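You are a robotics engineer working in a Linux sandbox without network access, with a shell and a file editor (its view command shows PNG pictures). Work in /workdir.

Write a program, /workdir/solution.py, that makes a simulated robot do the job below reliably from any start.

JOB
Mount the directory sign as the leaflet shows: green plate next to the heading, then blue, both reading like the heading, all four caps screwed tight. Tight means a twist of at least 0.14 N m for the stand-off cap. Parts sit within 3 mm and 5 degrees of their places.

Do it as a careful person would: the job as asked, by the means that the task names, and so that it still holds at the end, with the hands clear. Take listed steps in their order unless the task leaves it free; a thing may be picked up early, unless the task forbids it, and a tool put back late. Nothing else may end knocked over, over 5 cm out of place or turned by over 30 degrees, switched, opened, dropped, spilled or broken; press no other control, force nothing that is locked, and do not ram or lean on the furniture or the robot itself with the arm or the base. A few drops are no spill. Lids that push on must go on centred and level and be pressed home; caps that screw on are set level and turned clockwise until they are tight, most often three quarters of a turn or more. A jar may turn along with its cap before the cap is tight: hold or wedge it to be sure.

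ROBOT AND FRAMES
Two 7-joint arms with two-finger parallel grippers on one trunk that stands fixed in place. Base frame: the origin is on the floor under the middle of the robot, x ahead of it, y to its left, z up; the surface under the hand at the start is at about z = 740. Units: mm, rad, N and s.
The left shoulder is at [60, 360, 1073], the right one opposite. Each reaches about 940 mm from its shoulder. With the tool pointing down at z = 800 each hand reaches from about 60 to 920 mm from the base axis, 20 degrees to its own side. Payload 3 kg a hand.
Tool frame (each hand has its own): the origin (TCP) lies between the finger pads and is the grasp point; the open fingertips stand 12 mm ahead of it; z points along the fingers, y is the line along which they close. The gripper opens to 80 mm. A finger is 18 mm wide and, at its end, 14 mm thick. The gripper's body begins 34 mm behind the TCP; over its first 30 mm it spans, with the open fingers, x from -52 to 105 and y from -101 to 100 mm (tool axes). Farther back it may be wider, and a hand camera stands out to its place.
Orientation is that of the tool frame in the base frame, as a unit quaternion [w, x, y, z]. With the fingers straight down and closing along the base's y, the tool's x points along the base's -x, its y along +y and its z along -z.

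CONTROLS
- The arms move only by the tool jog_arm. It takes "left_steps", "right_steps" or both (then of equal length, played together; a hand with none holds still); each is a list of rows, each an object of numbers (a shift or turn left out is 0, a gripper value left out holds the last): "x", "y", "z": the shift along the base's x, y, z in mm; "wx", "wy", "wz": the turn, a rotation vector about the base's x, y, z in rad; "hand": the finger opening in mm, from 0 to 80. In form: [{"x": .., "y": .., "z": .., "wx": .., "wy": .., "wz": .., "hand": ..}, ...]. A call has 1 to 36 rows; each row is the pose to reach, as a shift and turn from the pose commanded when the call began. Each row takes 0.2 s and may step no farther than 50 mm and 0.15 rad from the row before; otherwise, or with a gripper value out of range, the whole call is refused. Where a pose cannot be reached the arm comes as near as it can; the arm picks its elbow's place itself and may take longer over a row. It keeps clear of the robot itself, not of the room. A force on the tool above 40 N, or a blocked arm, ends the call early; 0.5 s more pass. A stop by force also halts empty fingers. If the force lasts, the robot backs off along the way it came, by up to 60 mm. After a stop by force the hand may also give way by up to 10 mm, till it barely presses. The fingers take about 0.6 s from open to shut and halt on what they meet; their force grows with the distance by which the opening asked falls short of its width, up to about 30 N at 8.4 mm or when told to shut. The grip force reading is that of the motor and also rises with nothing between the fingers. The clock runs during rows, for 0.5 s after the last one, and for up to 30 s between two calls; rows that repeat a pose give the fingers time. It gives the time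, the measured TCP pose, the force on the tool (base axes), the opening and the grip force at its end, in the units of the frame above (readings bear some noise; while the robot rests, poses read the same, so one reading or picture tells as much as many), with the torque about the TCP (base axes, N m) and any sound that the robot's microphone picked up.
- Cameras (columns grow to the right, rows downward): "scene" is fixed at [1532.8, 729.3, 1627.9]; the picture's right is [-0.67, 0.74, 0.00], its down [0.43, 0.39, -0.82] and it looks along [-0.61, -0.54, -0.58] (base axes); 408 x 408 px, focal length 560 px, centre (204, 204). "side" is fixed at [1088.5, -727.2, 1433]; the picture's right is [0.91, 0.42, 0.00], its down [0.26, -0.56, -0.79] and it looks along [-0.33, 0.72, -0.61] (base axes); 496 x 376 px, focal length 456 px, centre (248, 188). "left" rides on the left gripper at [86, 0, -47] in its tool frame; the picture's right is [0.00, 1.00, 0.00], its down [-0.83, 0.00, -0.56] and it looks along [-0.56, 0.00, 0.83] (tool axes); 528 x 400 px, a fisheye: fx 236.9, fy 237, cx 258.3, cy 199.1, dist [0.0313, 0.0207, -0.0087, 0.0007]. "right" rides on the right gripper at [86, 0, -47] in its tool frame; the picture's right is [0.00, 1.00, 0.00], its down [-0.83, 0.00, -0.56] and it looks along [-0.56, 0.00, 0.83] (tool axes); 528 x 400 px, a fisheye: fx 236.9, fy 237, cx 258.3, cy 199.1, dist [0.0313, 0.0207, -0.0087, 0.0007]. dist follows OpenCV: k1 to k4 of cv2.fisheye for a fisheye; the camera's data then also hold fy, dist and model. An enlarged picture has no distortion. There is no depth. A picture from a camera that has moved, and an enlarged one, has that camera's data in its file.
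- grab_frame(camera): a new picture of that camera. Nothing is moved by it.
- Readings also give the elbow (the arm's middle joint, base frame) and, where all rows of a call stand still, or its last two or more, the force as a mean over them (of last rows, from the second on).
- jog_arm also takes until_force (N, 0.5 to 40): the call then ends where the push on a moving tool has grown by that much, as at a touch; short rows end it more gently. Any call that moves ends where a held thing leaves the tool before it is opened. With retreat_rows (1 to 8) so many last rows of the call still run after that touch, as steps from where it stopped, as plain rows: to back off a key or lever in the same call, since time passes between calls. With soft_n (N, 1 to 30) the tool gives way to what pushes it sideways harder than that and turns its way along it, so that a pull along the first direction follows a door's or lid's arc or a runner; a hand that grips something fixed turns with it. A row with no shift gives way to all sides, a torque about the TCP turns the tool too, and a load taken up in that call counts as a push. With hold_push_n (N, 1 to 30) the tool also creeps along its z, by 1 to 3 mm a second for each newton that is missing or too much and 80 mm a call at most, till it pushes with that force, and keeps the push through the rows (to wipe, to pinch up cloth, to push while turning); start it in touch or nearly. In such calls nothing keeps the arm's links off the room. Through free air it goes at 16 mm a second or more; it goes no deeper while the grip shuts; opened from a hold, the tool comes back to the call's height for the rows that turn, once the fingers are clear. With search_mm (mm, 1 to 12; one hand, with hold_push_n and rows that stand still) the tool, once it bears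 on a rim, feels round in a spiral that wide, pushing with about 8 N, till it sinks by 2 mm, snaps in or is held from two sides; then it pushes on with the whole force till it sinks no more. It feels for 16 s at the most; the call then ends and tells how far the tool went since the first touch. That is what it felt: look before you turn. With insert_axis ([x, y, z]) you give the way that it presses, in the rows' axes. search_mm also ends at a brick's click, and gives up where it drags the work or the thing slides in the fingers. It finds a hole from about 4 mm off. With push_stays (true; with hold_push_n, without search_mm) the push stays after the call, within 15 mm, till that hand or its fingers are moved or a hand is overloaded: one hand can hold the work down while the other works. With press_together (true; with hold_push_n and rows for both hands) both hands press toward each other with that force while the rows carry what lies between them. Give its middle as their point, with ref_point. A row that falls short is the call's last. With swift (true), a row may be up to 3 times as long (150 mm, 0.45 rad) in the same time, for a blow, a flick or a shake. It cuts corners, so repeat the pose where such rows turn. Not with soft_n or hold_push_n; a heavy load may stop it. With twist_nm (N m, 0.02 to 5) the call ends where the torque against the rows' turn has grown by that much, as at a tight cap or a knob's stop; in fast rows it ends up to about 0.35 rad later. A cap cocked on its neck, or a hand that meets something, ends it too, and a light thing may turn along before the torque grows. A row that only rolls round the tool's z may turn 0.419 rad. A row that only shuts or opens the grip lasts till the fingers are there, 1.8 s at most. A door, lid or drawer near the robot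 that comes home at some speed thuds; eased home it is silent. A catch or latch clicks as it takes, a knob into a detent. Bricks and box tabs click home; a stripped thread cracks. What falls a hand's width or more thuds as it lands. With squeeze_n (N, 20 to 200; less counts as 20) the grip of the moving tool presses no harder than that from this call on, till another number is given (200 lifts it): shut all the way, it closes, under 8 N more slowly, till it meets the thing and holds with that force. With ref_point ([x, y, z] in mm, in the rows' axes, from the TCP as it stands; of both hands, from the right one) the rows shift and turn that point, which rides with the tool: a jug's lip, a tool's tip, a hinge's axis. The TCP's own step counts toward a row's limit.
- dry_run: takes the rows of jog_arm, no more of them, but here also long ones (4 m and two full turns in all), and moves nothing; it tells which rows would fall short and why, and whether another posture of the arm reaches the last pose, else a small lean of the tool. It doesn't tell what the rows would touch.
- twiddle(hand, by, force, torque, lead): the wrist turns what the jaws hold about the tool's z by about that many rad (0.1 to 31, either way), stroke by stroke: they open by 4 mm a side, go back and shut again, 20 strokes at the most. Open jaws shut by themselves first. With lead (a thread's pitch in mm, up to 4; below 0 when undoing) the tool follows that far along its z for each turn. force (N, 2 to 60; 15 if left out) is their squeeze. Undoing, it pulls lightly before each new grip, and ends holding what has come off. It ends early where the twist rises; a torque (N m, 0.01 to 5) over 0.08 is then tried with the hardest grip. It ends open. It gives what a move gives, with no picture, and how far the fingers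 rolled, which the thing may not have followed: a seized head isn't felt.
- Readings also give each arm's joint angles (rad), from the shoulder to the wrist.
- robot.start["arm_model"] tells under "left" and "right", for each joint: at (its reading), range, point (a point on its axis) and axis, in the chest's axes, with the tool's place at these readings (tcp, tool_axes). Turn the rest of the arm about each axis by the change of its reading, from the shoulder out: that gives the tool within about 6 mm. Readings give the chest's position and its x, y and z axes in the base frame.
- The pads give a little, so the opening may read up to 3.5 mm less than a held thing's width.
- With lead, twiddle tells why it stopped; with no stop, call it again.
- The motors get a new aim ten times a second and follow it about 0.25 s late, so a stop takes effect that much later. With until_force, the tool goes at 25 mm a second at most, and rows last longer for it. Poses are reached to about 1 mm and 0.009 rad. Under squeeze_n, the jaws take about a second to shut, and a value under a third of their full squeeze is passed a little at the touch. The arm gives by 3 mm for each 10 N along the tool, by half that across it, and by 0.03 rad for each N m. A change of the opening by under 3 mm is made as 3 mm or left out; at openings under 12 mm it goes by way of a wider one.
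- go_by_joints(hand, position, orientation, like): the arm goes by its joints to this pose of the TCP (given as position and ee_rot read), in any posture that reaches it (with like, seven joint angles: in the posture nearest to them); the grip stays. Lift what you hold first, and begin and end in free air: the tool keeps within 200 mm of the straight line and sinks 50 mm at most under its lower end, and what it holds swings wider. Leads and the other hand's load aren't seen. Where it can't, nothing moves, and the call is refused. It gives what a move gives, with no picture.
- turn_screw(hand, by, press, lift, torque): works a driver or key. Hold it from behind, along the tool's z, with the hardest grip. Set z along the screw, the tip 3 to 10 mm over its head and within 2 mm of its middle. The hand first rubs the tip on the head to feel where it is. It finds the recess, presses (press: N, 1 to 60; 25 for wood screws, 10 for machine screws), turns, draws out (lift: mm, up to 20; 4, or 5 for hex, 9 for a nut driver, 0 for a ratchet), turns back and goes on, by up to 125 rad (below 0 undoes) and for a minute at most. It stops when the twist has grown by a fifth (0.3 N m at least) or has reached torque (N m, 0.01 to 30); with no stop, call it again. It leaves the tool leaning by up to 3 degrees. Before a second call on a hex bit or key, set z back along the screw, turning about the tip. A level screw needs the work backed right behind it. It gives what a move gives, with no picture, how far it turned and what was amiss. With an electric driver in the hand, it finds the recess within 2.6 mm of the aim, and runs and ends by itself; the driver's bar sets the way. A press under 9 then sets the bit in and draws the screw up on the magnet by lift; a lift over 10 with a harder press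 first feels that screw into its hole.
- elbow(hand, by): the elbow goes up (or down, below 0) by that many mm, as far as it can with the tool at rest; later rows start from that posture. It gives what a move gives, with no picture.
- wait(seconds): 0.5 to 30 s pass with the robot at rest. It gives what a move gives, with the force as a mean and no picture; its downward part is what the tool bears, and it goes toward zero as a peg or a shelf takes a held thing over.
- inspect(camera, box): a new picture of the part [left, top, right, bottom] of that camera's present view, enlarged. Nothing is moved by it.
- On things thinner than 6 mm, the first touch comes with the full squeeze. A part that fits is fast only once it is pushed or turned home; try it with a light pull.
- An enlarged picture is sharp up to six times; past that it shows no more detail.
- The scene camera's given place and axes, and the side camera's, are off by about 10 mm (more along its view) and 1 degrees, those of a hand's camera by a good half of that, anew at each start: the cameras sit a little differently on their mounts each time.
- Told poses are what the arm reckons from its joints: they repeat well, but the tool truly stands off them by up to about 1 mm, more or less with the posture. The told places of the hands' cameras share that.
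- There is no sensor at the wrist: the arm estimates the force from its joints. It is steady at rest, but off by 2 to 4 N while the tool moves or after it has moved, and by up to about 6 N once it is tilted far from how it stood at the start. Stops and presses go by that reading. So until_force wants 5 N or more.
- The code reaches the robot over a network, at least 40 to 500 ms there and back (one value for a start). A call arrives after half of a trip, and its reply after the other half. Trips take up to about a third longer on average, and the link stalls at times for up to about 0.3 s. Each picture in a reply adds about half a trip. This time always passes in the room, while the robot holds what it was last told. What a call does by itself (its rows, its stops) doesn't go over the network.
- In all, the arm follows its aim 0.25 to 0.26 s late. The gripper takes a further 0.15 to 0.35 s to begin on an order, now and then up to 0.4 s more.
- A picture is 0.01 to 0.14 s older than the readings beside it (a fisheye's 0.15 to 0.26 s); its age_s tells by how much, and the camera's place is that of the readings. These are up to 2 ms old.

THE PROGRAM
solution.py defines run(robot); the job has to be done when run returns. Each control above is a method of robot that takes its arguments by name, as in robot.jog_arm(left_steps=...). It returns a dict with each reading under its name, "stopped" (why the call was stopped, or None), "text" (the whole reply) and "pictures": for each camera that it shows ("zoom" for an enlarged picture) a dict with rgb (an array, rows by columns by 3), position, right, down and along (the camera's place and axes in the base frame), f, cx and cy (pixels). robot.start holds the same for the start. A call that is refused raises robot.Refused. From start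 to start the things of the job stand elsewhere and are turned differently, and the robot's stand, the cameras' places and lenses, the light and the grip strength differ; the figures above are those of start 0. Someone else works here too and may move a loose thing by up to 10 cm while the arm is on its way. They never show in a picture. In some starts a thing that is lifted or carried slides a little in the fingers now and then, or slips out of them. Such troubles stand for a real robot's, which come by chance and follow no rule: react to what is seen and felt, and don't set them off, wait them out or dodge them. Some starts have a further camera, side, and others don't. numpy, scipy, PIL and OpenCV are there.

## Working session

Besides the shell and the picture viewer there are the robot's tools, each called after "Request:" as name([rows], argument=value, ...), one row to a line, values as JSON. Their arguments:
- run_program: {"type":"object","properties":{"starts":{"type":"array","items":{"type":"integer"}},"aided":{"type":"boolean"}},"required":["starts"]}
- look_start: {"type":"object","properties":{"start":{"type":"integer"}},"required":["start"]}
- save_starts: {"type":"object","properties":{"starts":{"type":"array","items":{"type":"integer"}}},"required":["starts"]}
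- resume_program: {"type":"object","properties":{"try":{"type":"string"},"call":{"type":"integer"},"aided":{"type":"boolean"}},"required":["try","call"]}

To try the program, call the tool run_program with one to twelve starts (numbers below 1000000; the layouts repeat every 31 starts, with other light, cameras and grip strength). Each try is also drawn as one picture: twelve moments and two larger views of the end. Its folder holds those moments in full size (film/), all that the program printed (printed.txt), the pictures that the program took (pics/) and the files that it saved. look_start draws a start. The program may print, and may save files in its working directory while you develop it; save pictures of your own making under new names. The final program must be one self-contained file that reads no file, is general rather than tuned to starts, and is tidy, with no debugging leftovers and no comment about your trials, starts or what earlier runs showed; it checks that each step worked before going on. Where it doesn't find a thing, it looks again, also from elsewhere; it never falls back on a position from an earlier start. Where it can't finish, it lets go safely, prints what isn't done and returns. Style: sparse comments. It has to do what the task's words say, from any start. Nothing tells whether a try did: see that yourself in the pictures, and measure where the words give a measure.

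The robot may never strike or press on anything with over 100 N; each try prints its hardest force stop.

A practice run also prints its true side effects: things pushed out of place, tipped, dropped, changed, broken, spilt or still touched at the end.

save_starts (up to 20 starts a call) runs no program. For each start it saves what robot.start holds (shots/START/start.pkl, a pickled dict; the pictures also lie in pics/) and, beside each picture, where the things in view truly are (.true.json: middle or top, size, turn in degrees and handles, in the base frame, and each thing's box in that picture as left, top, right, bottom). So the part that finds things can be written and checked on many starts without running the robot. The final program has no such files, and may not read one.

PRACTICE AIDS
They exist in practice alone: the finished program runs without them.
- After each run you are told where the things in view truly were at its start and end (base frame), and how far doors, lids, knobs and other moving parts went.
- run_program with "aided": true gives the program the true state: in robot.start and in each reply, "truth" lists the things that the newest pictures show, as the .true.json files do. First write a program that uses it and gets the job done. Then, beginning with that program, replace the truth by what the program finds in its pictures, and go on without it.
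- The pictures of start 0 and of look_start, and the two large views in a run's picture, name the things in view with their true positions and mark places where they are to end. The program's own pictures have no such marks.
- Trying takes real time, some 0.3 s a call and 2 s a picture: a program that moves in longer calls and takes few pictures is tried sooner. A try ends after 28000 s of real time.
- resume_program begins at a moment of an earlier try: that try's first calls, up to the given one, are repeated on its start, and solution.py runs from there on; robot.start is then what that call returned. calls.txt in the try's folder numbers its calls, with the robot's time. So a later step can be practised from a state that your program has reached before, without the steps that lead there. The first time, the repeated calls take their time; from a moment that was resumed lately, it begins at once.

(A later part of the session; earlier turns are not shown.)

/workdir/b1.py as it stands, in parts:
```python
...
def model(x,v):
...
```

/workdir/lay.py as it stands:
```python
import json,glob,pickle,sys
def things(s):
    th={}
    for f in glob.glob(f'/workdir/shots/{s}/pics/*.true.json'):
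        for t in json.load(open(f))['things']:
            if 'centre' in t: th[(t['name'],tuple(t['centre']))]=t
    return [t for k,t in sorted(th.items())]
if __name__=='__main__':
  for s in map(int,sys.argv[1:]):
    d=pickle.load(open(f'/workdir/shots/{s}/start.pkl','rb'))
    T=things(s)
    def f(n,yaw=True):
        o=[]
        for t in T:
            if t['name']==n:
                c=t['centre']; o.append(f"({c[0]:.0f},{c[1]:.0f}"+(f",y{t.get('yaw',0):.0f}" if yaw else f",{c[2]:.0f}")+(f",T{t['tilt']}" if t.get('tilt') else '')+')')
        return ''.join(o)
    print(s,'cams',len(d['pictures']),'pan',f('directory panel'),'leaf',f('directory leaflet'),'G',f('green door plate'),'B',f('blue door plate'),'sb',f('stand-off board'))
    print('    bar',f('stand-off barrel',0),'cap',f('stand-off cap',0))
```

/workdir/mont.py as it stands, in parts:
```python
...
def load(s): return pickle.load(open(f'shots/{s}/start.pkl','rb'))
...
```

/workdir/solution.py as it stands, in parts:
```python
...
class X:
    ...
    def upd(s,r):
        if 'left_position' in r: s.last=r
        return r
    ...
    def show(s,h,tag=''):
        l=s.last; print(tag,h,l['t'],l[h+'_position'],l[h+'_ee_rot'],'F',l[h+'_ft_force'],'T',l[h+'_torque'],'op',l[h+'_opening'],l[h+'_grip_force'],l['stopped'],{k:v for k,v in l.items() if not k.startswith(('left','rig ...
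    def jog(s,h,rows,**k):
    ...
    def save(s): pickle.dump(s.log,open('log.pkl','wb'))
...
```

```bash
cd /workdir
mkdir -p src; cat > src/p1_base.py <<'E'
"""Mounts the directory sign in the leaflet's order: barrels, green plate, blue plate, caps.

Units are mm, rad, N and s, in the robot's base frame. A frame is a pair (origin, axes).
"""
from dataclasses import dataclass

import cv2
import numpy as np
from scipy.spatial.transform import Rotation

X, Y, Z = np.eye(3)

TABLE = 740.0
BOARD_TOP = TABLE + 6
RAIL_TOP = TABLE + 18
PANEL_TOP = TABLE + 16.8
BARREL_TOP = PANEL_TOP + 20
PLATE_TOP = BARREL_TOP + 5
STUD_TOP = PANEL_TOP + 32

BOARD_HALF = np.array([125.0, 150.0])
PANEL_HALF = np.array([140.0, 98.0])
PLATE_HALF = np.array([125.0, 27.0, 2.5])
RULE_ROW, RULE_HALF = 58.0, np.array([125.0, 1.2])
STUD_SPAN, STUD_RADIUS = 108.0, 3.0
PLATE_ROW = {"green": 18.0, "blue": -58.0}
ARROW_SIDE = {"green": 1, "blue": -1}
STUDS = [np.array([side * STUD_SPAN, row, 0]) for row in PLATE_ROW.values() for side in (-1, 1)]
LEAFLET_HALF, LEAFLET_HEIGHT, LEAFLET_LEAN, LEAFLET_DEPTH = 210.0, 265.0, 135.0, 193.0


@dataclass(frozen=True)
class Kind:
    name: str
    radius: float
    height: float
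    chamfer: float
    bore: float


BARREL = Kind("barrel", 9.0, 20.0, 0.4, 3.5)
CAP = Kind("cap", 10.85, 14.0, 1.0, 3.2)


class Miss(Exception):
    """A step did not work out and may be tried again."""


def unit(v):
    return v / np.linalg.norm(v, axis=-1, keepdims=True)


def turn(rotvec):
    return cv2.Rodrigues(np.asarray(rotvec, float))[0]


def rotvec(R):
    return Rotation.from_matrix(R).as_rotvec()


def wrap(angle):
    return (angle + np.pi) % (2 * np.pi) - np.pi


def heading(v):
    return np.arctan2(v[1], v[0])


def level(angle):
    return np.array([np.cos(angle), np.sin(angle), 0.0])


def at_height(p, z):
    return np.array([p[0], p[1], z])


def apart(a, b):
    return np.hypot(a[0] - b[0], a[1] - b[1])


def flat_frame(x, y, yaw, z):
    return np.array([x, y, z], float), turn(yaw * Z)


def to_world(frame, points):
    return frame[0] + np.asarray(points) @ frame[1].T


def to_local(frame, points):
    return (np.asarray(points) - frame[0]) @ frame[1]


def grid(*axes):
    return np.stack(np.meshgrid(*axes, indexing="ij"), -1).reshape(-1, len(axes)).astype(float)


def box_distance(points, half):
    d = np.abs(points) - half
    return np.linalg.norm(np.maximum(d, 0), axis=-1) + np.minimum(d.max(-1), 0)


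def crosses_box(eye, points, low, high):
    """Whether the lines of sight from eye to the points pass through a box."""
    ray = points - eye
    ray = np.where(np.abs(ray) < 1e-9, 1e-9, ray)
    a, b = (np.asarray(low) - eye) / ray, (np.asarray(high) - eye) / ray
    enter, leave = np.minimum(a, b).max(-1), np.maximum(a, b).min(-1)
    return (enter < leave) & (enter < 1) & (leave > 0)


@dataclass(eq=False)
class Part:
    """A barrel or cap; a cap's axis points from its bore to its closed top."""
    kind: Kind
    centre: np.ndarray
    axis: np.ndarray

    @property
    def tilt(self):
        return np.arccos(np.clip(self.axis[2], -1, 1))

    @property
    def foot(self):
        return self.centre - self.axis * self.kind.height / 2

    def distance(self, points):
        d = points - self.centre
        along = d @ self.axis
        out = np.linalg.norm(d - along[..., None] * self.axis, axis=-1)
        return box_distance(np.stack([out, along], -1), [self.kind.radius, self.kind.height / 2])


E
cat > src/p2_view.py <<'E'
# ---------------------------------------------------------------- pictures and edge fitting

class View:
    """A picture of a hand camera, with the hand's frame and opening at that moment."""

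    def __init__(self, picture, tool, opening, mount):
        self.rgb = picture["rgb"]
        self.smooth = cv2.GaussianBlur(self.rgb.astype(np.float32), (0, 0), 0.8)
        u, _, vt = np.linalg.svd([picture[key] for key in ("right", "down", "along")])
        self.told = np.array(picture["position"], float), u @ vt
        self.focal = np.array([picture["f"], picture.get("fy", picture["f"])])
        self.middle = np.array([picture["cx"], picture["cy"]]) - 0.5
        self.dist = picture["dist"] if picture.get("model") == "fisheye" else None
        self.size = np.array(self.rgb.shape[1::-1])
        self.tool, self.opening = tool, opening
        self.blockers = []
        self.fields = {}
        self.correct(mount)

    def correct(self, mount):
        self.eye = self.told[0] + mount[:3] @ self.told[1]
        self.axes = turn(mount[3:6]) @ self.told[1]

    def pixels(self, points):
        return project((points - self.eye) @ self.axes.T, self.focal, self.dist) + self.middle

    def scale(self, point):
        return self.focal[0] / max((point - self.eye) @ self.axes[2], 1)

    def sees(self, points, border=3):
        q = self.pixels(points)
        seen = np.all((q > border) & (q < self.size - 1 - border), -1)
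        if self.dist is not None:
            seen &= np.linalg.norm(q - self.middle, axis=-1) < 1.1 * self.focal[0]
        eye, local = to_local(self.tool, self.eye), to_local(self.tool, points)
        local[..., 1] = np.abs(local[..., 1])
        gap = self.opening / 2
        for low, high in (([-10, gap - 0.7, -14], [10, gap + 16, 13]),
                          ([-13, gap + 3, -40], [13, gap + 32, -10]),
                          ([-55, -110, -120], [34, 110, -33])):
            seen &= ~crosses_box(eye * [1, 0, 1], local, low, high)
        for frame, half in self.blockers:
            seen &= ~crosses_box(to_local(frame, self.eye), to_local(frame, points), -half, half)
        return seen

    def colours(self, points):
        return sample(self.smooth, self.pixels(points))

    def field(self, blur):
        """Edge direction as a doubled angle, with a length that levels off at 1 for clear edges."""
        if blur not in self.fields:
            soft = cv2.GaussianBlur(self.smooth, (0, 0), blur)
            gx, gy = (cv2.Sobel(soft, -1, *order) * (blur + 0.5) / 8 for order in ((1, 0), (0, 1)))
            xx, yy, xy = (gx * gx).sum(2), (gy * gy).sum(2), (gx * gy).sum(2)
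            self.fields[blur] = np.dstack([xx - yy, 2 * xy]) / (xx + yy + 30)[..., None]
        return self.fields[blur]


def project(rays, focal, dist):
    if dist is None:
        return focal * rays[..., :2] / np.maximum(rays[..., 2:], 1e-3)
    off = np.maximum(np.linalg.norm(rays[..., :2], axis=-1, keepdims=True), 1e-9)
    angle = np.minimum(np.arctan2(off, rays[..., 2:]), 1.7)
    return focal * rays[..., :2] / off * angle * (1 + sum(k * angle ** (2 * i + 2) for i, k in enumerate(dist)))


def sample(image, pixels):
    flat = np.clip(pixels, -2, 4000).reshape(-1, 2).astype(np.float32)
    rows = np.resize(flat, (len(flat) // 1024 + 1, 1024, 2))
    values = cv2.remap(image, rows, None, cv2.INTER_LINEAR, borderMode=cv2.BORDER_REPLICATE)
    return values.reshape(rows.size // 2, -1)[:len(flat)].reshape(*pixels.shape[:-1], -1)


# An outline is an array of rows [point, tangent, weight]; hidden edges have the weight 0.

def segment(a, b, count, weight=1.0):
    points = a + (b - a) * (np.arange(count)[:, None] + 0.5) / count
    return np.c_[points, np.tile(np.r_[unit(b - a), weight], (count, 1))]


def arc(centre, u, v, radius, start, end, count, weight=1.0):
    a = start + (end - start) * (np.arange(count)[:, None] + 0.5) / count
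    return np.c_[centre + radius * (np.cos(a) * u + np.sin(a) * v), np.cos(a) * v - np.sin(a) * u,
                 np.full(count, weight)]


def facing(eye, point, axis, radius):
    """Axes across a cylinder, the first toward the eye, and the half angle of its visible side."""
    toward = eye - point - axis * ((eye - point) @ axis) + 1e-6
    u = unit(toward)
    return u, np.cross(axis, u), np.arccos(min(radius / np.linalg.norm(toward), 0.999))


def flanks(foot, top, u, v, radius, half, count, weight=1.0):
    sides = (radius * (np.cos(half) * u + side * np.sin(half) * v) for side in (-1, 1))
    return [segment(foot + side, top + side, count, weight * (half > 0.5)) for side in sides]


def part_outline(part, eye):
    kind, axis = part.kind, part.axis
    u, v, half = facing(eye, part.centre, axis, kind.radius)
    ends = [part.centre + side * axis * (kind.height / 2 - kind.chamfer * (side > 0 or kind is BARREL))
            for side in (-1, 1)]
    rows = flanks(*ends, u, v, kind.radius, half, 8)
    for side, end in zip((-1, 1), ends):
        face = part.centre + side * axis * kind.height / 2
        shown = side * (unit(eye - face) @ axis) > 0.12
        bevel = kind.chamfer * (side > 0 or kind is BARREL)
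        rows.append(arc(end, u, v, kind.radius, -half, half, 14, float(half > 0.5 and (not shown or kind is CAP))))
        rows.append(arc(face, u, v, kind.radius - bevel, 0, 2 * np.pi, 28, float(shown)))
        rows.append(arc(face, u, v, kind.bore, 0, 2 * np.pi, 12, float(shown and (side < 0 or kind is BARREL))))
    return np.vstack(rows)


def stud_outline(tip, floor, eye):
    u, v, half = facing(eye, tip, Z, STUD_RADIUS)
    foot = at_height(tip, tip[2] - STUD_TOP + floor)
    return np.vstack(flanks(foot, tip - Z, u, v, STUD_RADIUS, half, 10)
                     + [arc(foot, u, v, STUD_RADIUS, -1.2, 1.2, 6, float(floor == PANEL_TOP and half > 1)),
                        arc(tip, u, v, STUD_RADIUS - 1, 0, 2 * np.pi, 14)])


def rule_outline(panel):
    rows = []
    for side in (-1, 1):
        row = RULE_ROW + side * RULE_HALF[1]
        rows.append(segment(*to_world(panel, [[-RULE_HALF[0], row, 0], [RULE_HALF[0], row, 0]]), 30))
        end = side * RULE_HALF[0]
        rows.append(segment(*to_world(panel, [[end, RULE_ROW - 0.4, 0], [end, RULE_ROW + 0.4, 0]]), 3))
    return np.vstack(rows)


def rim_outline(frame, half, eye, count, sign=1):
    """The silhouette of a slab seen from above; frame lies in its middle."""
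    rows, local = [], to_local(frame, eye)
    for a, b in ((0, 1), (1, 0)):
        for side in (-1, 1):
            ends = np.zeros((2, 3))
            ends[:, a], ends[:, b] = side * half[a], (half[b] - 5) * np.array([-1, 1])
            ends[:, 2] = half[2] * (-1 if side * local[a] > half[a] else 1)
            rows.append(segment(*to_world(frame, ends), int(count * half[b] / half[0]) + 2))
    return np.vstack(rows)


def plate_outline(plate, eye):
    holes = to_world(plate, [[side * STUD_SPAN, 0, PLATE_HALF[2]] for side in (-1, 1)])
    return np.vstack([rim_outline(plate, PLATE_HALF, eye, 50)]
                     + [arc(hole, *plate[1].T[:2], 4.0, 0, 2 * np.pi, 24) for hole in holes])


def normals(view, outline):
    q = view.pixels(outline[:, :3])
    along = unit(view.pixels(outline[:, :3] + 0.1 * outline[:, 3:6]) - q + 1e-12)
    return q, along[:, ::-1] * [-1, 1]


def support(view, outline, blur, shifts=np.zeros((1, 3))):
    """For each shift of the outline, its summed agreement with the picture's edges; and the points' count."""
    outline = outline[(outline[:, 6] > 0) & view.sees(outline[:, :3])]
    if not len(outline):
        return np.zeros(len(shifts)), 0
    n = normals(view, outline)[1]
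    doubled = np.c_[n[:, 0] ** 2 - n[:, 1] ** 2, 2 * n[:, 0] * n[:, 1]]
    found = sample(view.field(blur), view.pixels(outline[:, :3] + shifts[:, None]))
    return (found * doubled).sum((1, 2)), len(outline)


def nearest_edges(view, outline, reach):
    q, n = normals(view, outline)
    steps = np.arange(-reach - 1, reach + 1.01, 0.5)
    lines = q[:, None] + steps[:, None] * n[:, None]
    profile = sum(sample(view.smooth, lines + k * (n[:, ::-1] * [1, -1])[:, None]) for k in (-1.2, 0, 1.2)) / 3
    slope = np.linalg.norm(profile[:, 2:] - profile[:, :-2], axis=2)
    before, here, after, steps = slope[:, :-2], slope[:, 1:-1], slope[:, 2:], steps[2:-2]
    merit = (here >= before) * (here >= after) * here / (here + 10) * np.exp(-0.5 * (steps / reach) ** 2)
    best = np.arange(len(q)), merit.argmax(1)
    a, b, c = before[best], here[best], after[best]
    offset = steps[best[1]] + np.clip(0.25 * (a - c) / np.minimum(a - 2 * b + c, -1e-6), -0.5, 0.5)
    weight = outline[:, 6] * view.sees(outline[:, :3], reach + 2)
    return q + offset[:, None] * n, n, weight * (merit[best] > 0) * (b > 2) * b / (b + 10), weight


def fit_edges(views, model, guess, spread, reaches):
    """Fits the parameters of model(x, view) to the edges; also gives the share of the outline that was found."""
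    x, spread = np.array(guess, float), np.array(spread, float)
    free = np.flatnonzero(spread)
    for reach in reaches:
        matches = [nearest_edges(view, model(x, view), reach) for view in views]
        weight, visible = (np.concatenate([m[i] for m in matches]) for i in (2, 3))

        def residuals(y):
            return np.concatenate([((view.pixels(model(y, view)[:, :3]) - m[0]) * m[1]).sum(1)
                                   for view, m in zip(views, matches)])

        error = residuals(x)
        jacobian = np.stack([(residuals(x + 1e-3 * spread * (np.arange(len(x)) == i)) - error) * 1e3
                             for i in free], 1)
        weight = weight * (np.abs(jacobian).max(1) < 3e3)
        step, drift = np.zeros(len(free)), (x - guess)[free] / spread[free]
        for _ in range(6):
            w = weight / (1 + ((error + jacobian @ step) / (0.3 * reach)) ** 2)
            step = -np.linalg.solve(jacobian.T @ (jacobian * w[:, None]) + np.eye(len(free)),
                                    jacobian.T @ (w * error) + drift)
        x[free] += step * spread[free]
    found = (weight > 0.25) & (np.abs(residuals(x)) < 0.6 * reaches[-1])
    return x, found.sum() / max(visible.sum(), 12)


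E
cat > dev.py <<'E'
import glob,pickle,numpy as np,cv2
from PIL import Image
np.set_printoptions(precision=2,suppress=True,linewidth=170)
exec(compile(''.join(open(f).read() for f in sorted(glob.glob('/workdir/src/p*.py'))),'sol','exec'))
from lay import things
def toolof(r,h):
    q=r[h+'_ee_rot']; return np.array(r[h+'_position']),Rotation.from_quat([*q[1:],q[0]]).as_matrix()
def startviews(s):
    d=pickle.load(open(f'/workdir/shots/{s}/start.pkl','rb'))
    return [View(d['pictures'][h],toolof(d,h),80,np.zeros(6)) for h in('left','right')]
def logview(l,mount=np.zeros(6)): return View(l['pic'],toolof(l['read'],l['hand']),l['read'][l['hand']+'_opening'],mount)
def draw(v,o,col=(0,255,0),im=None):
    im=v.rgb.copy() if im is None else im; o=o[(o[:,6]>0)&v.sees(o[:,:3])]
    for q in v.pixels(o[:,:3]): cv2.circle(im,(int(round(q[0])),int(round(q[1]))),1,col,-1)
    return im
def sheet(ims,n,w=None,out='/workdir/v/a.png',labels=None):
    H=max(i.shape[0] for i in ims); W=max(i.shape[1] for i in ims); o=[]
    for k,i in enumerate(ims):
        b=np.zeros((H,W,3),'uint8'); b[:i.shape[0],:i.shape[1]]=i if i.ndim==3 else i[...,None]
        if w: b=cv2.resize(b,(w,int(w*H/W)),interpolation=3)
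        if labels: cv2.putText(b,str(labels[k]),(3,14),0,.45,(255,0,255))
        o.append(b)
    while len(o)%n: o.append(o[0]*0)
    Image.fromarray(np.vstack([np.hstack(o[i:i+n]) for i in range(0,len(o),n)])).save(out)
E
cat > t1.py <<'E'
from dev import *
import collections
st=collections.defaultdict(list)
for s in range(40):
    T=things(s)
    for v in startviews(s):
        def col(P):
            P=np.array(P); ok=v.sees(P)&(apart(P.T,v.eye)<330)
            return np.median(v.colours(P[ok]),0) if ok.sum()>.6*len(P) else None
        G=grid(np.arange(300,950,10),np.arange(-500,500,10),[740]); G=G[v.sees(G)]; c=v.colours(G)+2; ch=np.log(c[:,[0,2]]/c[:,1:2]); m=np.zeros(2)
        for _ in range(8): k=np.linalg.norm(ch-m,axis=1)<.15; m=np.median(ch[k],0)
        tab=np.median(c[k],0); st['table'].append(np.r_[m,0,tab.mean(),k.mean()])
        for t in T:
            n=t['name']
            if n in('directory panel','stand-off board','green door plate','blue door plate','directory leaflet'):
                f=flat_frame(*t['centre'][:2],np.radians(t['yaw']),757 if n!='stand-off board' else 746); h=np.array(t['size'])/2*.8
                P=to_world(f,grid(np.linspace(-h[0],h[0],12),np.linspace(-h[1],h[1],8),[0]))
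                if n=='directory leaflet': P=to_world(f,grid(np.linspace(-190,190,20),[-93],[-9]))
                c=col(P)
                if c is not None:
                    c=(c+2)/tab; st[n].append(np.r_[np.log(c[[0,2]]/c[1]),(c[1]-c[2])/(c[0]-c[2]+1e-6),c.mean(),c.min()])
for k,a in st.items():
    a=np.array(a); print(k,len(a),'min',a.min(0),'med',np.median(a,0),'max',a.max(0))
E
python3 t1.py
```

```text
table 80 min [-0.17 -0.11  0.   86.99  0.43] med [  0.01   0.     0.   116.52   0.55] max [  0.12   0.1    0.   158.62   0.61]
directory leaflet 29 min [-0.01 -0.12 -0.65  0.73  0.6 ] med [ 0.03 -0.07  0.7   1.31  1.29] max [0.21 0.35 2.31 1.84 1.7 ]
stand-off board 31 min [ 0.24 -0.52  0.54  1.12  0.72] med [ 0.25 -0.45  0.56  1.26  0.82] max [ 0.28 -0.42  0.58  1.4   0.92]
blue door plate 27 min [-1.    0.26  0.62  0.91  0.33] med [-0.42  0.54  0.69  1.17  0.67] max [0.   0.73 1.   1.75 1.48]
directory panel 34 min [ 0.19 -0.75  0.39  0.64  0.31] med [ 0.37 -0.44  0.44  0.77  0.47] max [ 0.43 -0.16  0.5   1.11  0.93]
green door plate 38 min [-0.87 -0.36 -5.71  0.95  0.57] med [-0.39 -0.24 -1.61  1.29  1.06] max [-0.2  -0.15 23.81  1.64  1.5 ]
```

```bash
cd /workdir && ls -la . src && cat src/p1_base.py
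```

```text
.:
total 96
drwxr-xr-x  8 agent agent 4096 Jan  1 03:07 .
drwxr-xr-x 22 root  root  4096 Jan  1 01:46 ..
-rw-r--r--  1 agent agent 1459 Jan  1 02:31 b1.py
-rw-r--r--  1 agent agent 1413 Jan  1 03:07 dev.py
-rw-r--r--  1 agent agent 1040 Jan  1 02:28 e1.py
-rw-r--r--  1 agent agent 2741 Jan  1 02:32 e2.py
-rw-r--r--  1 agent agent 2047 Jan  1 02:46 e3.py
-rw-r--r--  1 agent agent 1263 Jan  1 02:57 e4.py
-rw-r--r--  1 agent agent 1355 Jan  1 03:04 e5.py
-rw-r--r--  1 agent agent  939 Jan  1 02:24 lay.py
-rw-r--r--  1 agent agent  427 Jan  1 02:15 mont.py
drwxr-xr-x  2 agent agent 4096 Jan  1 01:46 pics
drwxr-xr-x 11 agent agent 4096 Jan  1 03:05 runs
-rw-r--r--  1 agent agent  519 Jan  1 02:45 sh.py
drwxr-xr-x 42 agent agent 4096 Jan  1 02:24 shots
-rw-r--r--  1 agent agent 3963 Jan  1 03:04 solution.py
drwxr-xr-x  2 agent agent 4096 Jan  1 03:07 src
drwxr-xr-x  3 agent agent 4096 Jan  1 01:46 start0
-rw-r--r--  1 agent agent 1385 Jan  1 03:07 t1.py
-rw-r--r--  1 agent agent  320 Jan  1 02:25 tile.py
drwxr-xr-x  2 agent agent 4096 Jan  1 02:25 v
-rw-r--r--  1 agent agent 2748 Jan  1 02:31 vis0.py
-rw-r--r--  1 agent agent 2608 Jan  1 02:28 xb.py

src:
total 24
drwxr-xr-x 2 agent agent  4096 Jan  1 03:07 .
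drwxr-xr-x 8 agent agent  4096 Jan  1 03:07 ..
-rw-r--r-- 1 agent agent  3317 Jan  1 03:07 p1_base.py
-rw-r--r-- 1 agent agent 10153 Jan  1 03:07 p2_view.py
"""Mounts the directory sign in the leaflet's order: barrels, green plate, blue plate, caps.

Units are mm, rad, N and s, in the robot's base frame. A frame is a pair (origin, axes).
"""
from dataclasses import dataclass

import cv2
import numpy as np
from scipy.spatial.transform import Rotation

X, Y, Z = np.eye(3)

TABLE = 740.0
BOARD_TOP = TABLE + 6
RAIL_TOP = TABLE + 18
PANEL_TOP = TABLE + 16.8
BARREL_TOP = PANEL_TOP + 20
PLATE_TOP = BARREL_TOP + 5
STUD_TOP = PANEL_TOP + 32

BOARD_HALF = np.array([125.0, 150.0])
PANEL_HALF = np.array([140.0, 98.0])
PLATE_HALF = np.array([125.0, 27.0, 2.5])
RULE_ROW, RULE_HALF = 58.0, np.array([125.0, 1.2])
STUD_SPAN, STUD_RADIUS = 108.0, 3.0
PLATE_ROW = {"green": 18.0, "blue": -58.0}
ARROW_SIDE = {"green": 1, "blue": -1}
STUDS = [np.array([side * STUD_SPAN, row, 0]) for row in PLATE_ROW.values() for side in (-1, 1)]
LEAFLET_HALF, LEAFLET_HEIGHT, LEAFLET_LEAN, LEAFLET_DEPTH = 210.0, 265.0, 135.0, 193.0


@dataclass(frozen=True)
class Kind:
    name: str
    radius: float
    height: float
    chamfer: float
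    bore: float


BARREL = Kind("barrel", 9.0, 20.0, 0.4, 3.5)
CAP = Kind("cap", 10.85, 14.0, 1.0, 3.2)


class Miss(Exception):
    """A step did not work out and may be tried again."""


def unit(v):
    return v / np.linalg.norm(v, axis=-1, keepdims=True)


def turn(rotvec):
    return cv2.Rodrigues(np.asarray(rotvec, float))[0]


def rotvec(R):
    return Rotation.from_matrix(R).as_rotvec()


def wrap(angle):
    return (angle + np.pi) % (2 * np.pi) - np.pi


def heading(v):
    return np.arctan2(v[1], v[0])


def level(angle):
    return np.array([np.cos(angle), np.sin(angle), 0.0])


def at_height(p, z):
    return np.array([p[0], p[1], z])


def apart(a, b):
    return np.hypot(a[0] - b[0], a[1] - b[1])


def flat_frame(x, y, yaw, z):
    return np.array([x, y, z], float), turn(yaw * Z)


def to_world(frame, points):
    return frame[0] + np.asarray(points) @ frame[1].T


def to_local(frame, points):
    return (np.asarray(points) - frame[0]) @ frame[1]


def grid(*axes):
    return np.stack(np.meshgrid(*axes, indexing="ij"), -1).reshape(-1, len(axes)).astype(float)


def box_distance(points, half):
    d = np.abs(points) - half
    return np.linalg.norm(np.maximum(d, 0), axis=-1) + np.minimum(d.max(-1), 0)


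def crosses_box(eye, points, low, high):
    """Whether the lines of sight from eye to the points pass through a box."""
    ray = points - eye
    ray = np.where(np.abs(ray) < 1e-9, 1e-9, ray)
    a, b = (np.asarray(low) - eye) / ray, (np.asarray(high) - eye) / ray
    enter, leave = np.minimum(a, b).max(-1), np.maximum(a, b).min(-1)
    return (enter < leave) & (enter < 1) & (leave > 0)


@dataclass(eq=False)
class Part:
    """A barrel or cap; a cap's axis points from its bore to its closed top."""
    kind: Kind
    centre: np.ndarray
    axis: np.ndarray

    @property
    def tilt(self):
        return np.arccos(np.clip(self.axis[2], -1, 1))

    @property
    def foot(self):
        return self.centre - self.axis * self.kind.height / 2

    def distance(self, points):
        d = points - self.centre
        along = d @ self.axis
        out = np.linalg.norm(d - along[..., None] * self.axis, axis=-1)
        return box_distance(np.stack([out, along], -1), [self.kind.radius, self.kind.height / 2])
```

```bash
cd /workdir && cat src/p2_view.py && cat dev.py && cat lay.py && cat xb.py
```

```text
# ---------------------------------------------------------------- pictures and edge fitting

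class View:
    """A picture of a hand camera, with the hand's frame and opening at that moment."""

    def __init__(self, picture, tool, opening, mount):
        self.rgb = picture["rgb"]
        self.smooth = cv2.GaussianBlur(self.rgb.astype(np.float32), (0, 0), 0.8)
        u, _, vt = np.linalg.svd([picture[key] for key in ("right", "down", "along")])
        self.told = np.array(picture["position"], float), u @ vt
        self.focal = np.array([picture["f"], picture.get("fy", picture["f"])])
        self.middle = np.array([picture["cx"], picture["cy"]]) - 0.5
        self.dist = picture["dist"] if picture.get("model") == "fisheye" else None
        self.size = np.array(self.rgb.shape[1::-1])
        self.tool, self.opening = tool, opening
        self.blockers = []
        self.fields = {}
        self.correct(mount)

    def correct(self, mount):
        self.eye = self.told[0] + mount[:3] @ self.told[1]
        self.axes = turn(mount[3:6]) @ self.told[1]

    def pixels(self, points):
        return project((points - self.eye) @ self.axes.T, self.focal, self.dist) + self.middle

    def scale(self, point):
        return self.focal[0] / max((point - self.eye) @ self.axes[2], 1)

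    def sees(self, points, border=3):
        q = self.pixels(points)
        seen = np.all((q > border) & (q < self.size - 1 - border), -1)
        if self.dist is not None:
            seen &= np.linalg.norm(q - self.middle, axis=-1) < 1.1 * self.focal[0]
        eye, local = to_local(self.tool, self.eye), to_local(self.tool, points)
        local[..., 1] = np.abs(local[..., 1])
        gap = self.opening / 2
        for low, high in (([-10, gap - 0.7, -14], [10, gap + 16, 13]),
                          ([-13, gap + 3, -40], [13, gap + 32, -10]),
                          ([-55, -110, -120], [34, 110, -33])):
            seen &= ~crosses_box(eye * [1, 0, 1], local, low, high)
        for frame, half in self.blockers:
            seen &= ~crosses_box(to_local(frame, self.eye), to_local(frame, points), -half, half)
        return seen

    def colours(self, points):
        return sample(self.smooth, self.pixels(points))

    def field(self, blur):
        """Edge direction as a doubled angle, with a length that levels off at 1 for clear edges."""
        if blur not in self.fields:
            soft = cv2.GaussianBlur(self.smooth, (0, 0), blur)
            gx, gy = (cv2.Sobel(soft, -1, *order) * (blur + 0.5) / 8 for order in ((1, 0), (0, 1)))
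            xx, yy, xy = (gx * gx).sum(2), (gy * gy).sum(2), (gx * gy).sum(2)
            self.fields[blur] = np.dstack([xx - yy, 2 * xy]) / (xx + yy + 30)[..., None]
        return self.fields[blur]


def project(rays, focal, dist):
    if dist is None:
        return focal * rays[..., :2] / np.maximum(rays[..., 2:], 1e-3)
    off = np.maximum(np.linalg.norm(rays[..., :2], axis=-1, keepdims=True), 1e-9)
    angle = np.minimum(np.arctan2(off, rays[..., 2:]), 1.7)
    return focal * rays[..., :2] / off * angle * (1 + sum(k * angle ** (2 * i + 2) for i, k in enumerate(dist)))


def sample(image, pixels):
    flat = np.clip(pixels, -2, 4000).reshape(-1, 2).astype(np.float32)
    rows = np.resize(flat, (len(flat) // 1024 + 1, 1024, 2))
    values = cv2.remap(image, rows, None, cv2.INTER_LINEAR, borderMode=cv2.BORDER_REPLICATE)
    return values.reshape(rows.size // 2, -1)[:len(flat)].reshape(*pixels.shape[:-1], -1)


# An outline is an array of rows [point, tangent, weight]; hidden edges have the weight 0.

def segment(a, b, count, weight=1.0):
    points = a + (b - a) * (np.arange(count)[:, None] + 0.5) / count
    return np.c_[points, np.tile(np.r_[unit(b - a), weight], (count, 1))]


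def arc(centre, u, v, radius, start, end, count, weight=1.0):
    a = start + (end - start) * (np.arange(count)[:, None] + 0.5) / count
    return np.c_[centre + radius * (np.cos(a) * u + np.sin(a) * v), np.cos(a) * v - np.sin(a) * u,
                 np.full(count, weight)]


def facing(eye, point, axis, radius):
    """Axes across a cylinder, the first toward the eye, and the half angle of its visible side."""
    toward = eye - point - axis * ((eye - point) @ axis) + 1e-6
    u = unit(toward)
    return u, np.cross(axis, u), np.arccos(min(radius / np.linalg.norm(toward), 0.999))


def flanks(foot, top, u, v, radius, half, count, weight=1.0):
    sides = (radius * (np.cos(half) * u + side * np.sin(half) * v) for side in (-1, 1))
    return [segment(foot + side, top + side, count, weight * (half > 0.5)) for side in sides]


def part_outline(part, eye):
    kind, axis = part.kind, part.axis
    u, v, half = facing(eye, part.centre, axis, kind.radius)
    ends = [part.centre + side * axis * (kind.height / 2 - kind.chamfer * (side > 0 or kind is BARREL))
            for side in (-1, 1)]
    rows = flanks(*ends, u, v, kind.radius, half, 8)
    for side, end in zip((-1, 1), ends):
        face = part.centre + side * axis * kind.height / 2
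        shown = side * (unit(eye - face) @ axis) > 0.12
        bevel = kind.chamfer * (side > 0 or kind is BARREL)
        rows.append(arc(end, u, v, kind.radius, -half, half, 14, float(half > 0.5 and (not shown or kind is CAP))))
        rows.append(arc(face, u, v, kind.radius - bevel, 0, 2 * np.pi, 28, float(shown)))
        rows.append(arc(face, u, v, kind.bore, 0, 2 * np.pi, 12, float(shown and (side < 0 or kind is BARREL))))
    return np.vstack(rows)


def stud_outline(tip, floor, eye):
    u, v, half = facing(eye, tip, Z, STUD_RADIUS)
    foot = at_height(tip, tip[2] - STUD_TOP + floor)
    return np.vstack(flanks(foot, tip - Z, u, v, STUD_RADIUS, half, 10)
                     + [arc(foot, u, v, STUD_RADIUS, -1.2, 1.2, 6, float(floor == PANEL_TOP and half > 1)),
                        arc(tip, u, v, STUD_RADIUS - 1, 0, 2 * np.pi, 14)])


def rule_outline(panel):
    rows = []
    for side in (-1, 1):
        row = RULE_ROW + side * RULE_HALF[1]
        rows.append(segment(*to_world(panel, [[-RULE_HALF[0], row, 0], [RULE_HALF[0], row, 0]]), 30))
        end = side * RULE_HALF[0]
        rows.append(segment(*to_world(panel, [[end, RULE_ROW - 0.4, 0], [end, RULE_ROW + 0.4, 0]]), 3))
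    return np.vstack(rows)


def rim_outline(frame, half, eye, count, sign=1):
    """The silhouette of a slab seen from above; frame lies in its middle."""
    rows, local = [], to_local(frame, eye)
    for a, b in ((0, 1), (1, 0)):
        for side in (-1, 1):
            ends = np.zeros((2, 3))
            ends[:, a], ends[:, b] = side * half[a], (half[b] - 5) * np.array([-1, 1])
            ends[:, 2] = half[2] * (-1 if side * local[a] > half[a] else 1)
            rows.append(segment(*to_world(frame, ends), int(count * half[b] / half[0]) + 2))
    return np.vstack(rows)


def plate_outline(plate, eye):
    holes = to_world(plate, [[side * STUD_SPAN, 0, PLATE_HALF[2]] for side in (-1, 1)])
    return np.vstack([rim_outline(plate, PLATE_HALF, eye, 50)]
                     + [arc(hole, *plate[1].T[:2], 4.0, 0, 2 * np.pi, 24) for hole in holes])


def normals(view, outline):
    q = view.pixels(outline[:, :3])
    along = unit(view.pixels(outline[:, :3] + 0.1 * outline[:, 3:6]) - q + 1e-12)
    return q, along[:, ::-1] * [-1, 1]


def support(view, outline, blur, shifts=np.zeros((1, 3))):
    """For each shift of the outline, its summed agreement with the picture's edges; and the points' count."""
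    outline = outline[(outline[:, 6] > 0) & view.sees(outline[:, :3])]
    if not len(outline):
        return np.zeros(len(shifts)), 0
    n = normals(view, outline)[1]
    doubled = np.c_[n[:, 0] ** 2 - n[:, 1] ** 2, 2 * n[:, 0] * n[:, 1]]
    found = sample(view.field(blur), view.pixels(outline[:, :3] + shifts[:, None]))
    return (found * doubled).sum((1, 2)), len(outline)


def nearest_edges(view, outline, reach):
    q, n = normals(view, outline)
    steps = np.arange(-reach - 1, reach + 1.01, 0.5)
    lines = q[:, None] + steps[:, None] * n[:, None]
    profile = sum(sample(view.smooth, lines + k * (n[:, ::-1] * [1, -1])[:, None]) for k in (-1.2, 0, 1.2)) / 3
    slope = np.linalg.norm(profile[:, 2:] - profile[:, :-2], axis=2)
    before, here, after, steps = slope[:, :-2], slope[:, 1:-1], slope[:, 2:], steps[2:-2]
    merit = (here >= before) * (here >= after) * here / (here + 10) * np.exp(-0.5 * (steps / reach) ** 2)
    best = np.arange(len(q)), merit.argmax(1)
    a, b, c = before[best], here[best], after[best]
    offset = steps[best[1]] + np.clip(0.25 * (a - c) / np.minimum(a - 2 * b + c, -1e-6), -0.5, 0.5)
    weight = outline[:, 6] * view.sees(outline[:, :3], reach + 2)
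    return q + offset[:, None] * n, n, weight * (merit[best] > 0) * (b > 2) * b / (b + 10), weight


def fit_edges(views, model, guess, spread, reaches):
    """Fits the parameters of model(x, view) to the edges; also gives the share of the outline that was found."""
    x, spread = np.array(guess, float), np.array(spread, float)
    free = np.flatnonzero(spread)
    for reach in reaches:
        matches = [nearest_edges(view, model(x, view), reach) for view in views]
        weight, visible = (np.concatenate([m[i] for m in matches]) for i in (2, 3))

        def residuals(y):
            return np.concatenate([((view.pixels(model(y, view)[:, :3]) - m[0]) * m[1]).sum(1)
                                   for view, m in zip(views, matches)])

        error = residuals(x)
        jacobian = np.stack([(residuals(x + 1e-3 * spread * (np.arange(len(x)) == i)) - error) * 1e3
                             for i in free], 1)
        weight = weight * (np.abs(jacobian).max(1) < 3e3)
        step, drift = np.zeros(len(free)), (x - guess)[free] / spread[free]
        for _ in range(6):
            w = weight / (1 + ((error + jacobian @ step) / (0.3 * reach)) ** 2)
            step = -np.linalg.solve(jacobian.T @ (jacobian * w[:, None]) + np.eye(len(free)),
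                                    jacobian.T @ (w * error) + drift)
        x[free] += step * spread[free]
    found = (weight > 0.25) & (np.abs(residuals(x)) < 0.6 * reaches[-1])
    return x, found.sum() / max(visible.sum(), 12)


import glob,pickle,numpy as np,cv2
from PIL import Image
np.set_printoptions(precision=2,suppress=True,linewidth=170)
exec(compile(''.join(open(f).read() for f in sorted(glob.glob('/workdir/src/p*.py'))),'sol','exec'))
from lay import things
def toolof(r,h):
    q=r[h+'_ee_rot']; return np.array(r[h+'_position']),Rotation.from_quat([*q[1:],q[0]]).as_matrix()
def startviews(s):
    d=pickle.load(open(f'/workdir/shots/{s}/start.pkl','rb'))
    return [View(d['pictures'][h],toolof(d,h),80,np.zeros(6)) for h in('left','right')]
def logview(l,mount=np.zeros(6)): return View(l['pic'],toolof(l['read'],l['hand']),l['read'][l['hand']+'_opening'],mount)
def draw(v,o,col=(0,255,0),im=None):
    im=v.rgb.copy() if im is None else im; o=o[(o[:,6]>0)&v.sees(o[:,:3])]
    for q in v.pixels(o[:,:3]): cv2.circle(im,(int(round(q[0])),int(round(q[1]))),1,col,-1)
    return im
def sheet(ims,n,w=None,out='/workdir/v/a.png',labels=None):
    H=max(i.shape[0] for i in ims); W=max(i.shape[1] for i in ims); o=[]
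    for k,i in enumerate(ims):
        b=np.zeros((H,W,3),'uint8'); b[:i.shape[0],:i.shape[1]]=i if i.ndim==3 else i[...,None]
        if w: b=cv2.resize(b,(w,int(w*H/W)),interpolation=3)
        if labels: cv2.putText(b,str(labels[k]),(3,14),0,.45,(255,0,255))
        o.append(b)
    while len(o)%n: o.append(o[0]*0)
    Image.fromarray(np.vstack([np.hstack(o[i:i+n]) for i in range(0,len(o),n)])).save(out)
import json,glob,pickle,sys
def things(s):
    th={}
    for f in glob.glob(f'/workdir/shots/{s}/pics/*.true.json'):
        for t in json.load(open(f))['things']:
            if 'centre' in t: th[(t['name'],tuple(t['centre']))]=t
    return [t for k,t in sorted(th.items())]
if __name__=='__main__':
  for s in map(int,sys.argv[1:]):
    d=pickle.load(open(f'/workdir/shots/{s}/start.pkl','rb'))
    T=things(s)
    def f(n,yaw=True):
        o=[]
        for t in T:
            if t['name']==n:
                c=t['centre']; o.append(f"({c[0]:.0f},{c[1]:.0f}"+(f",y{t.get('yaw',0):.0f}" if yaw else f",{c[2]:.0f}")+(f",T{t['tilt']}" if t.get('tilt') else '')+')')
        return ''.join(o)
    print(s,'cams',len(d['pictures']),'pan',f('directory panel'),'leaf',f('directory leaflet'),'G',f('green door plate'),'B',f('blue door plate'),'sb',f('stand-off board'))
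    print('    bar',f('stand-off barrel',0),'cap',f('stand-off cap',0))
import numpy as np, cv2, pickle, time
from scipy.spatial.transform import Rotation as Rot
np.set_printoptions(precision=2,suppress=True,linewidth=170)
R0=np.diag([-1.,1,-1])
def rv(v): return Rot.from_rotvec(v).as_matrix()
def down(yaw,tilt=0): return rv([0,0,yaw])@R0@rv([0,tilt,0])
class X:
    def __init__(s,robot):
        s.r=robot; s.last=robot.start; s.log=[]
    def upd(s,r):
        if 'left_position' in r: s.last=r
        return r
    def pose(s,h):
        q=s.last[h+'_ee_rot']; return np.array(s.last[h+'_position']),Rot.from_quat([q[1],q[2],q[3],q[0]]).as_matrix()
    def show(s,h,tag=''):
        l=s.last; print(tag,h,l['t'],l[h+'_position'],l[h+'_ee_rot'],'F',l[h+'_ft_force'],'T',l[h+'_torque'],'op',l[h+'_opening'],l[h+'_grip_force'],l['stopped'],{k:v for k,v in l.items() if not k.startswith(('left','right','chest')) and k not in('t','text','stopped','truth','pictures','arm_model')})
    def jog(s,h,rows,**k):
        return s.upd(s.r.jog_arm(**{h+'_steps':rows},**k))
    def move(s,h,p,R=None,hand=None,step=40,astep=.13,**k):
        p0,Ra=s.pose(h); d=np.array(p,float)-p0
        w=np.zeros(3) if R is None else Rot.from_matrix(R@Ra.T).as_rotvec()
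        n=int(max(1,np.ceil(np.linalg.norm(d)/step),np.ceil(np.linalg.norm(w)/astep)))
        rows=[]
        for i in range(1,n+1):
            a=dict(zip(('x','y','z','wx','wy','wz'),map(float,np.r_[d,w]*i/n)))
            if hand is not None: a['hand']=hand
            rows.append(a)
        return s.jog(h,rows,**k)
    def proj(s,c,P):
        v=np.array([c['right'],c['down'],c['along']])@(np.array(P)-c['position'])
        r=np.hypot(v[0],v[1]); th=np.arctan2(r,v[2]); k=c['dist']
        t=th*(1+k[0]*th**2+k[1]*th**4+k[2]*th**6+k[3]*th**8)
        return np.array([c['cx']+c['f']*t*v[0]/r,c['cy']+c['fy']*t*v[1]/r])
    def cam(s,h):
        c=dict(s.r.start['pictures'][h]); p,R=s.pose(h)
        c['position']=p+R@[86,0,-47]; c['right']=R@[0,1,0]; c['down']=R@[-.828,0,-.561]; c['along']=R@[-.561,0,.828]
        return c
    def zoom(s,h,P,half=44,tag=''):
        u=s.proj(s.cam(h),P); u=np.clip(u,[half,half],[528-half,400-half])
        r=s.r.inspect(camera=h,box=[int(u[0]-half),int(u[1]-half),int(u[0]+half),int(u[1]+half)])
        c=r['pictures']['zoom']; s.log.append(dict(tag=tag,hand=h,pic=c,P=P,read={k:v for k,v in s.last.items() if k!='pictures'})); return c
    def frame(s,h,tag=''):
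        c=s.r.grab_frame(camera=h)['pictures'][h]; s.log.append(dict(tag=tag,hand=h,pic=c,read={k:v for k,v in s.last.items() if k!='pictures'})); return c
    def save(s): pickle.dump(s.log,open('log.pkl','wb'))
```

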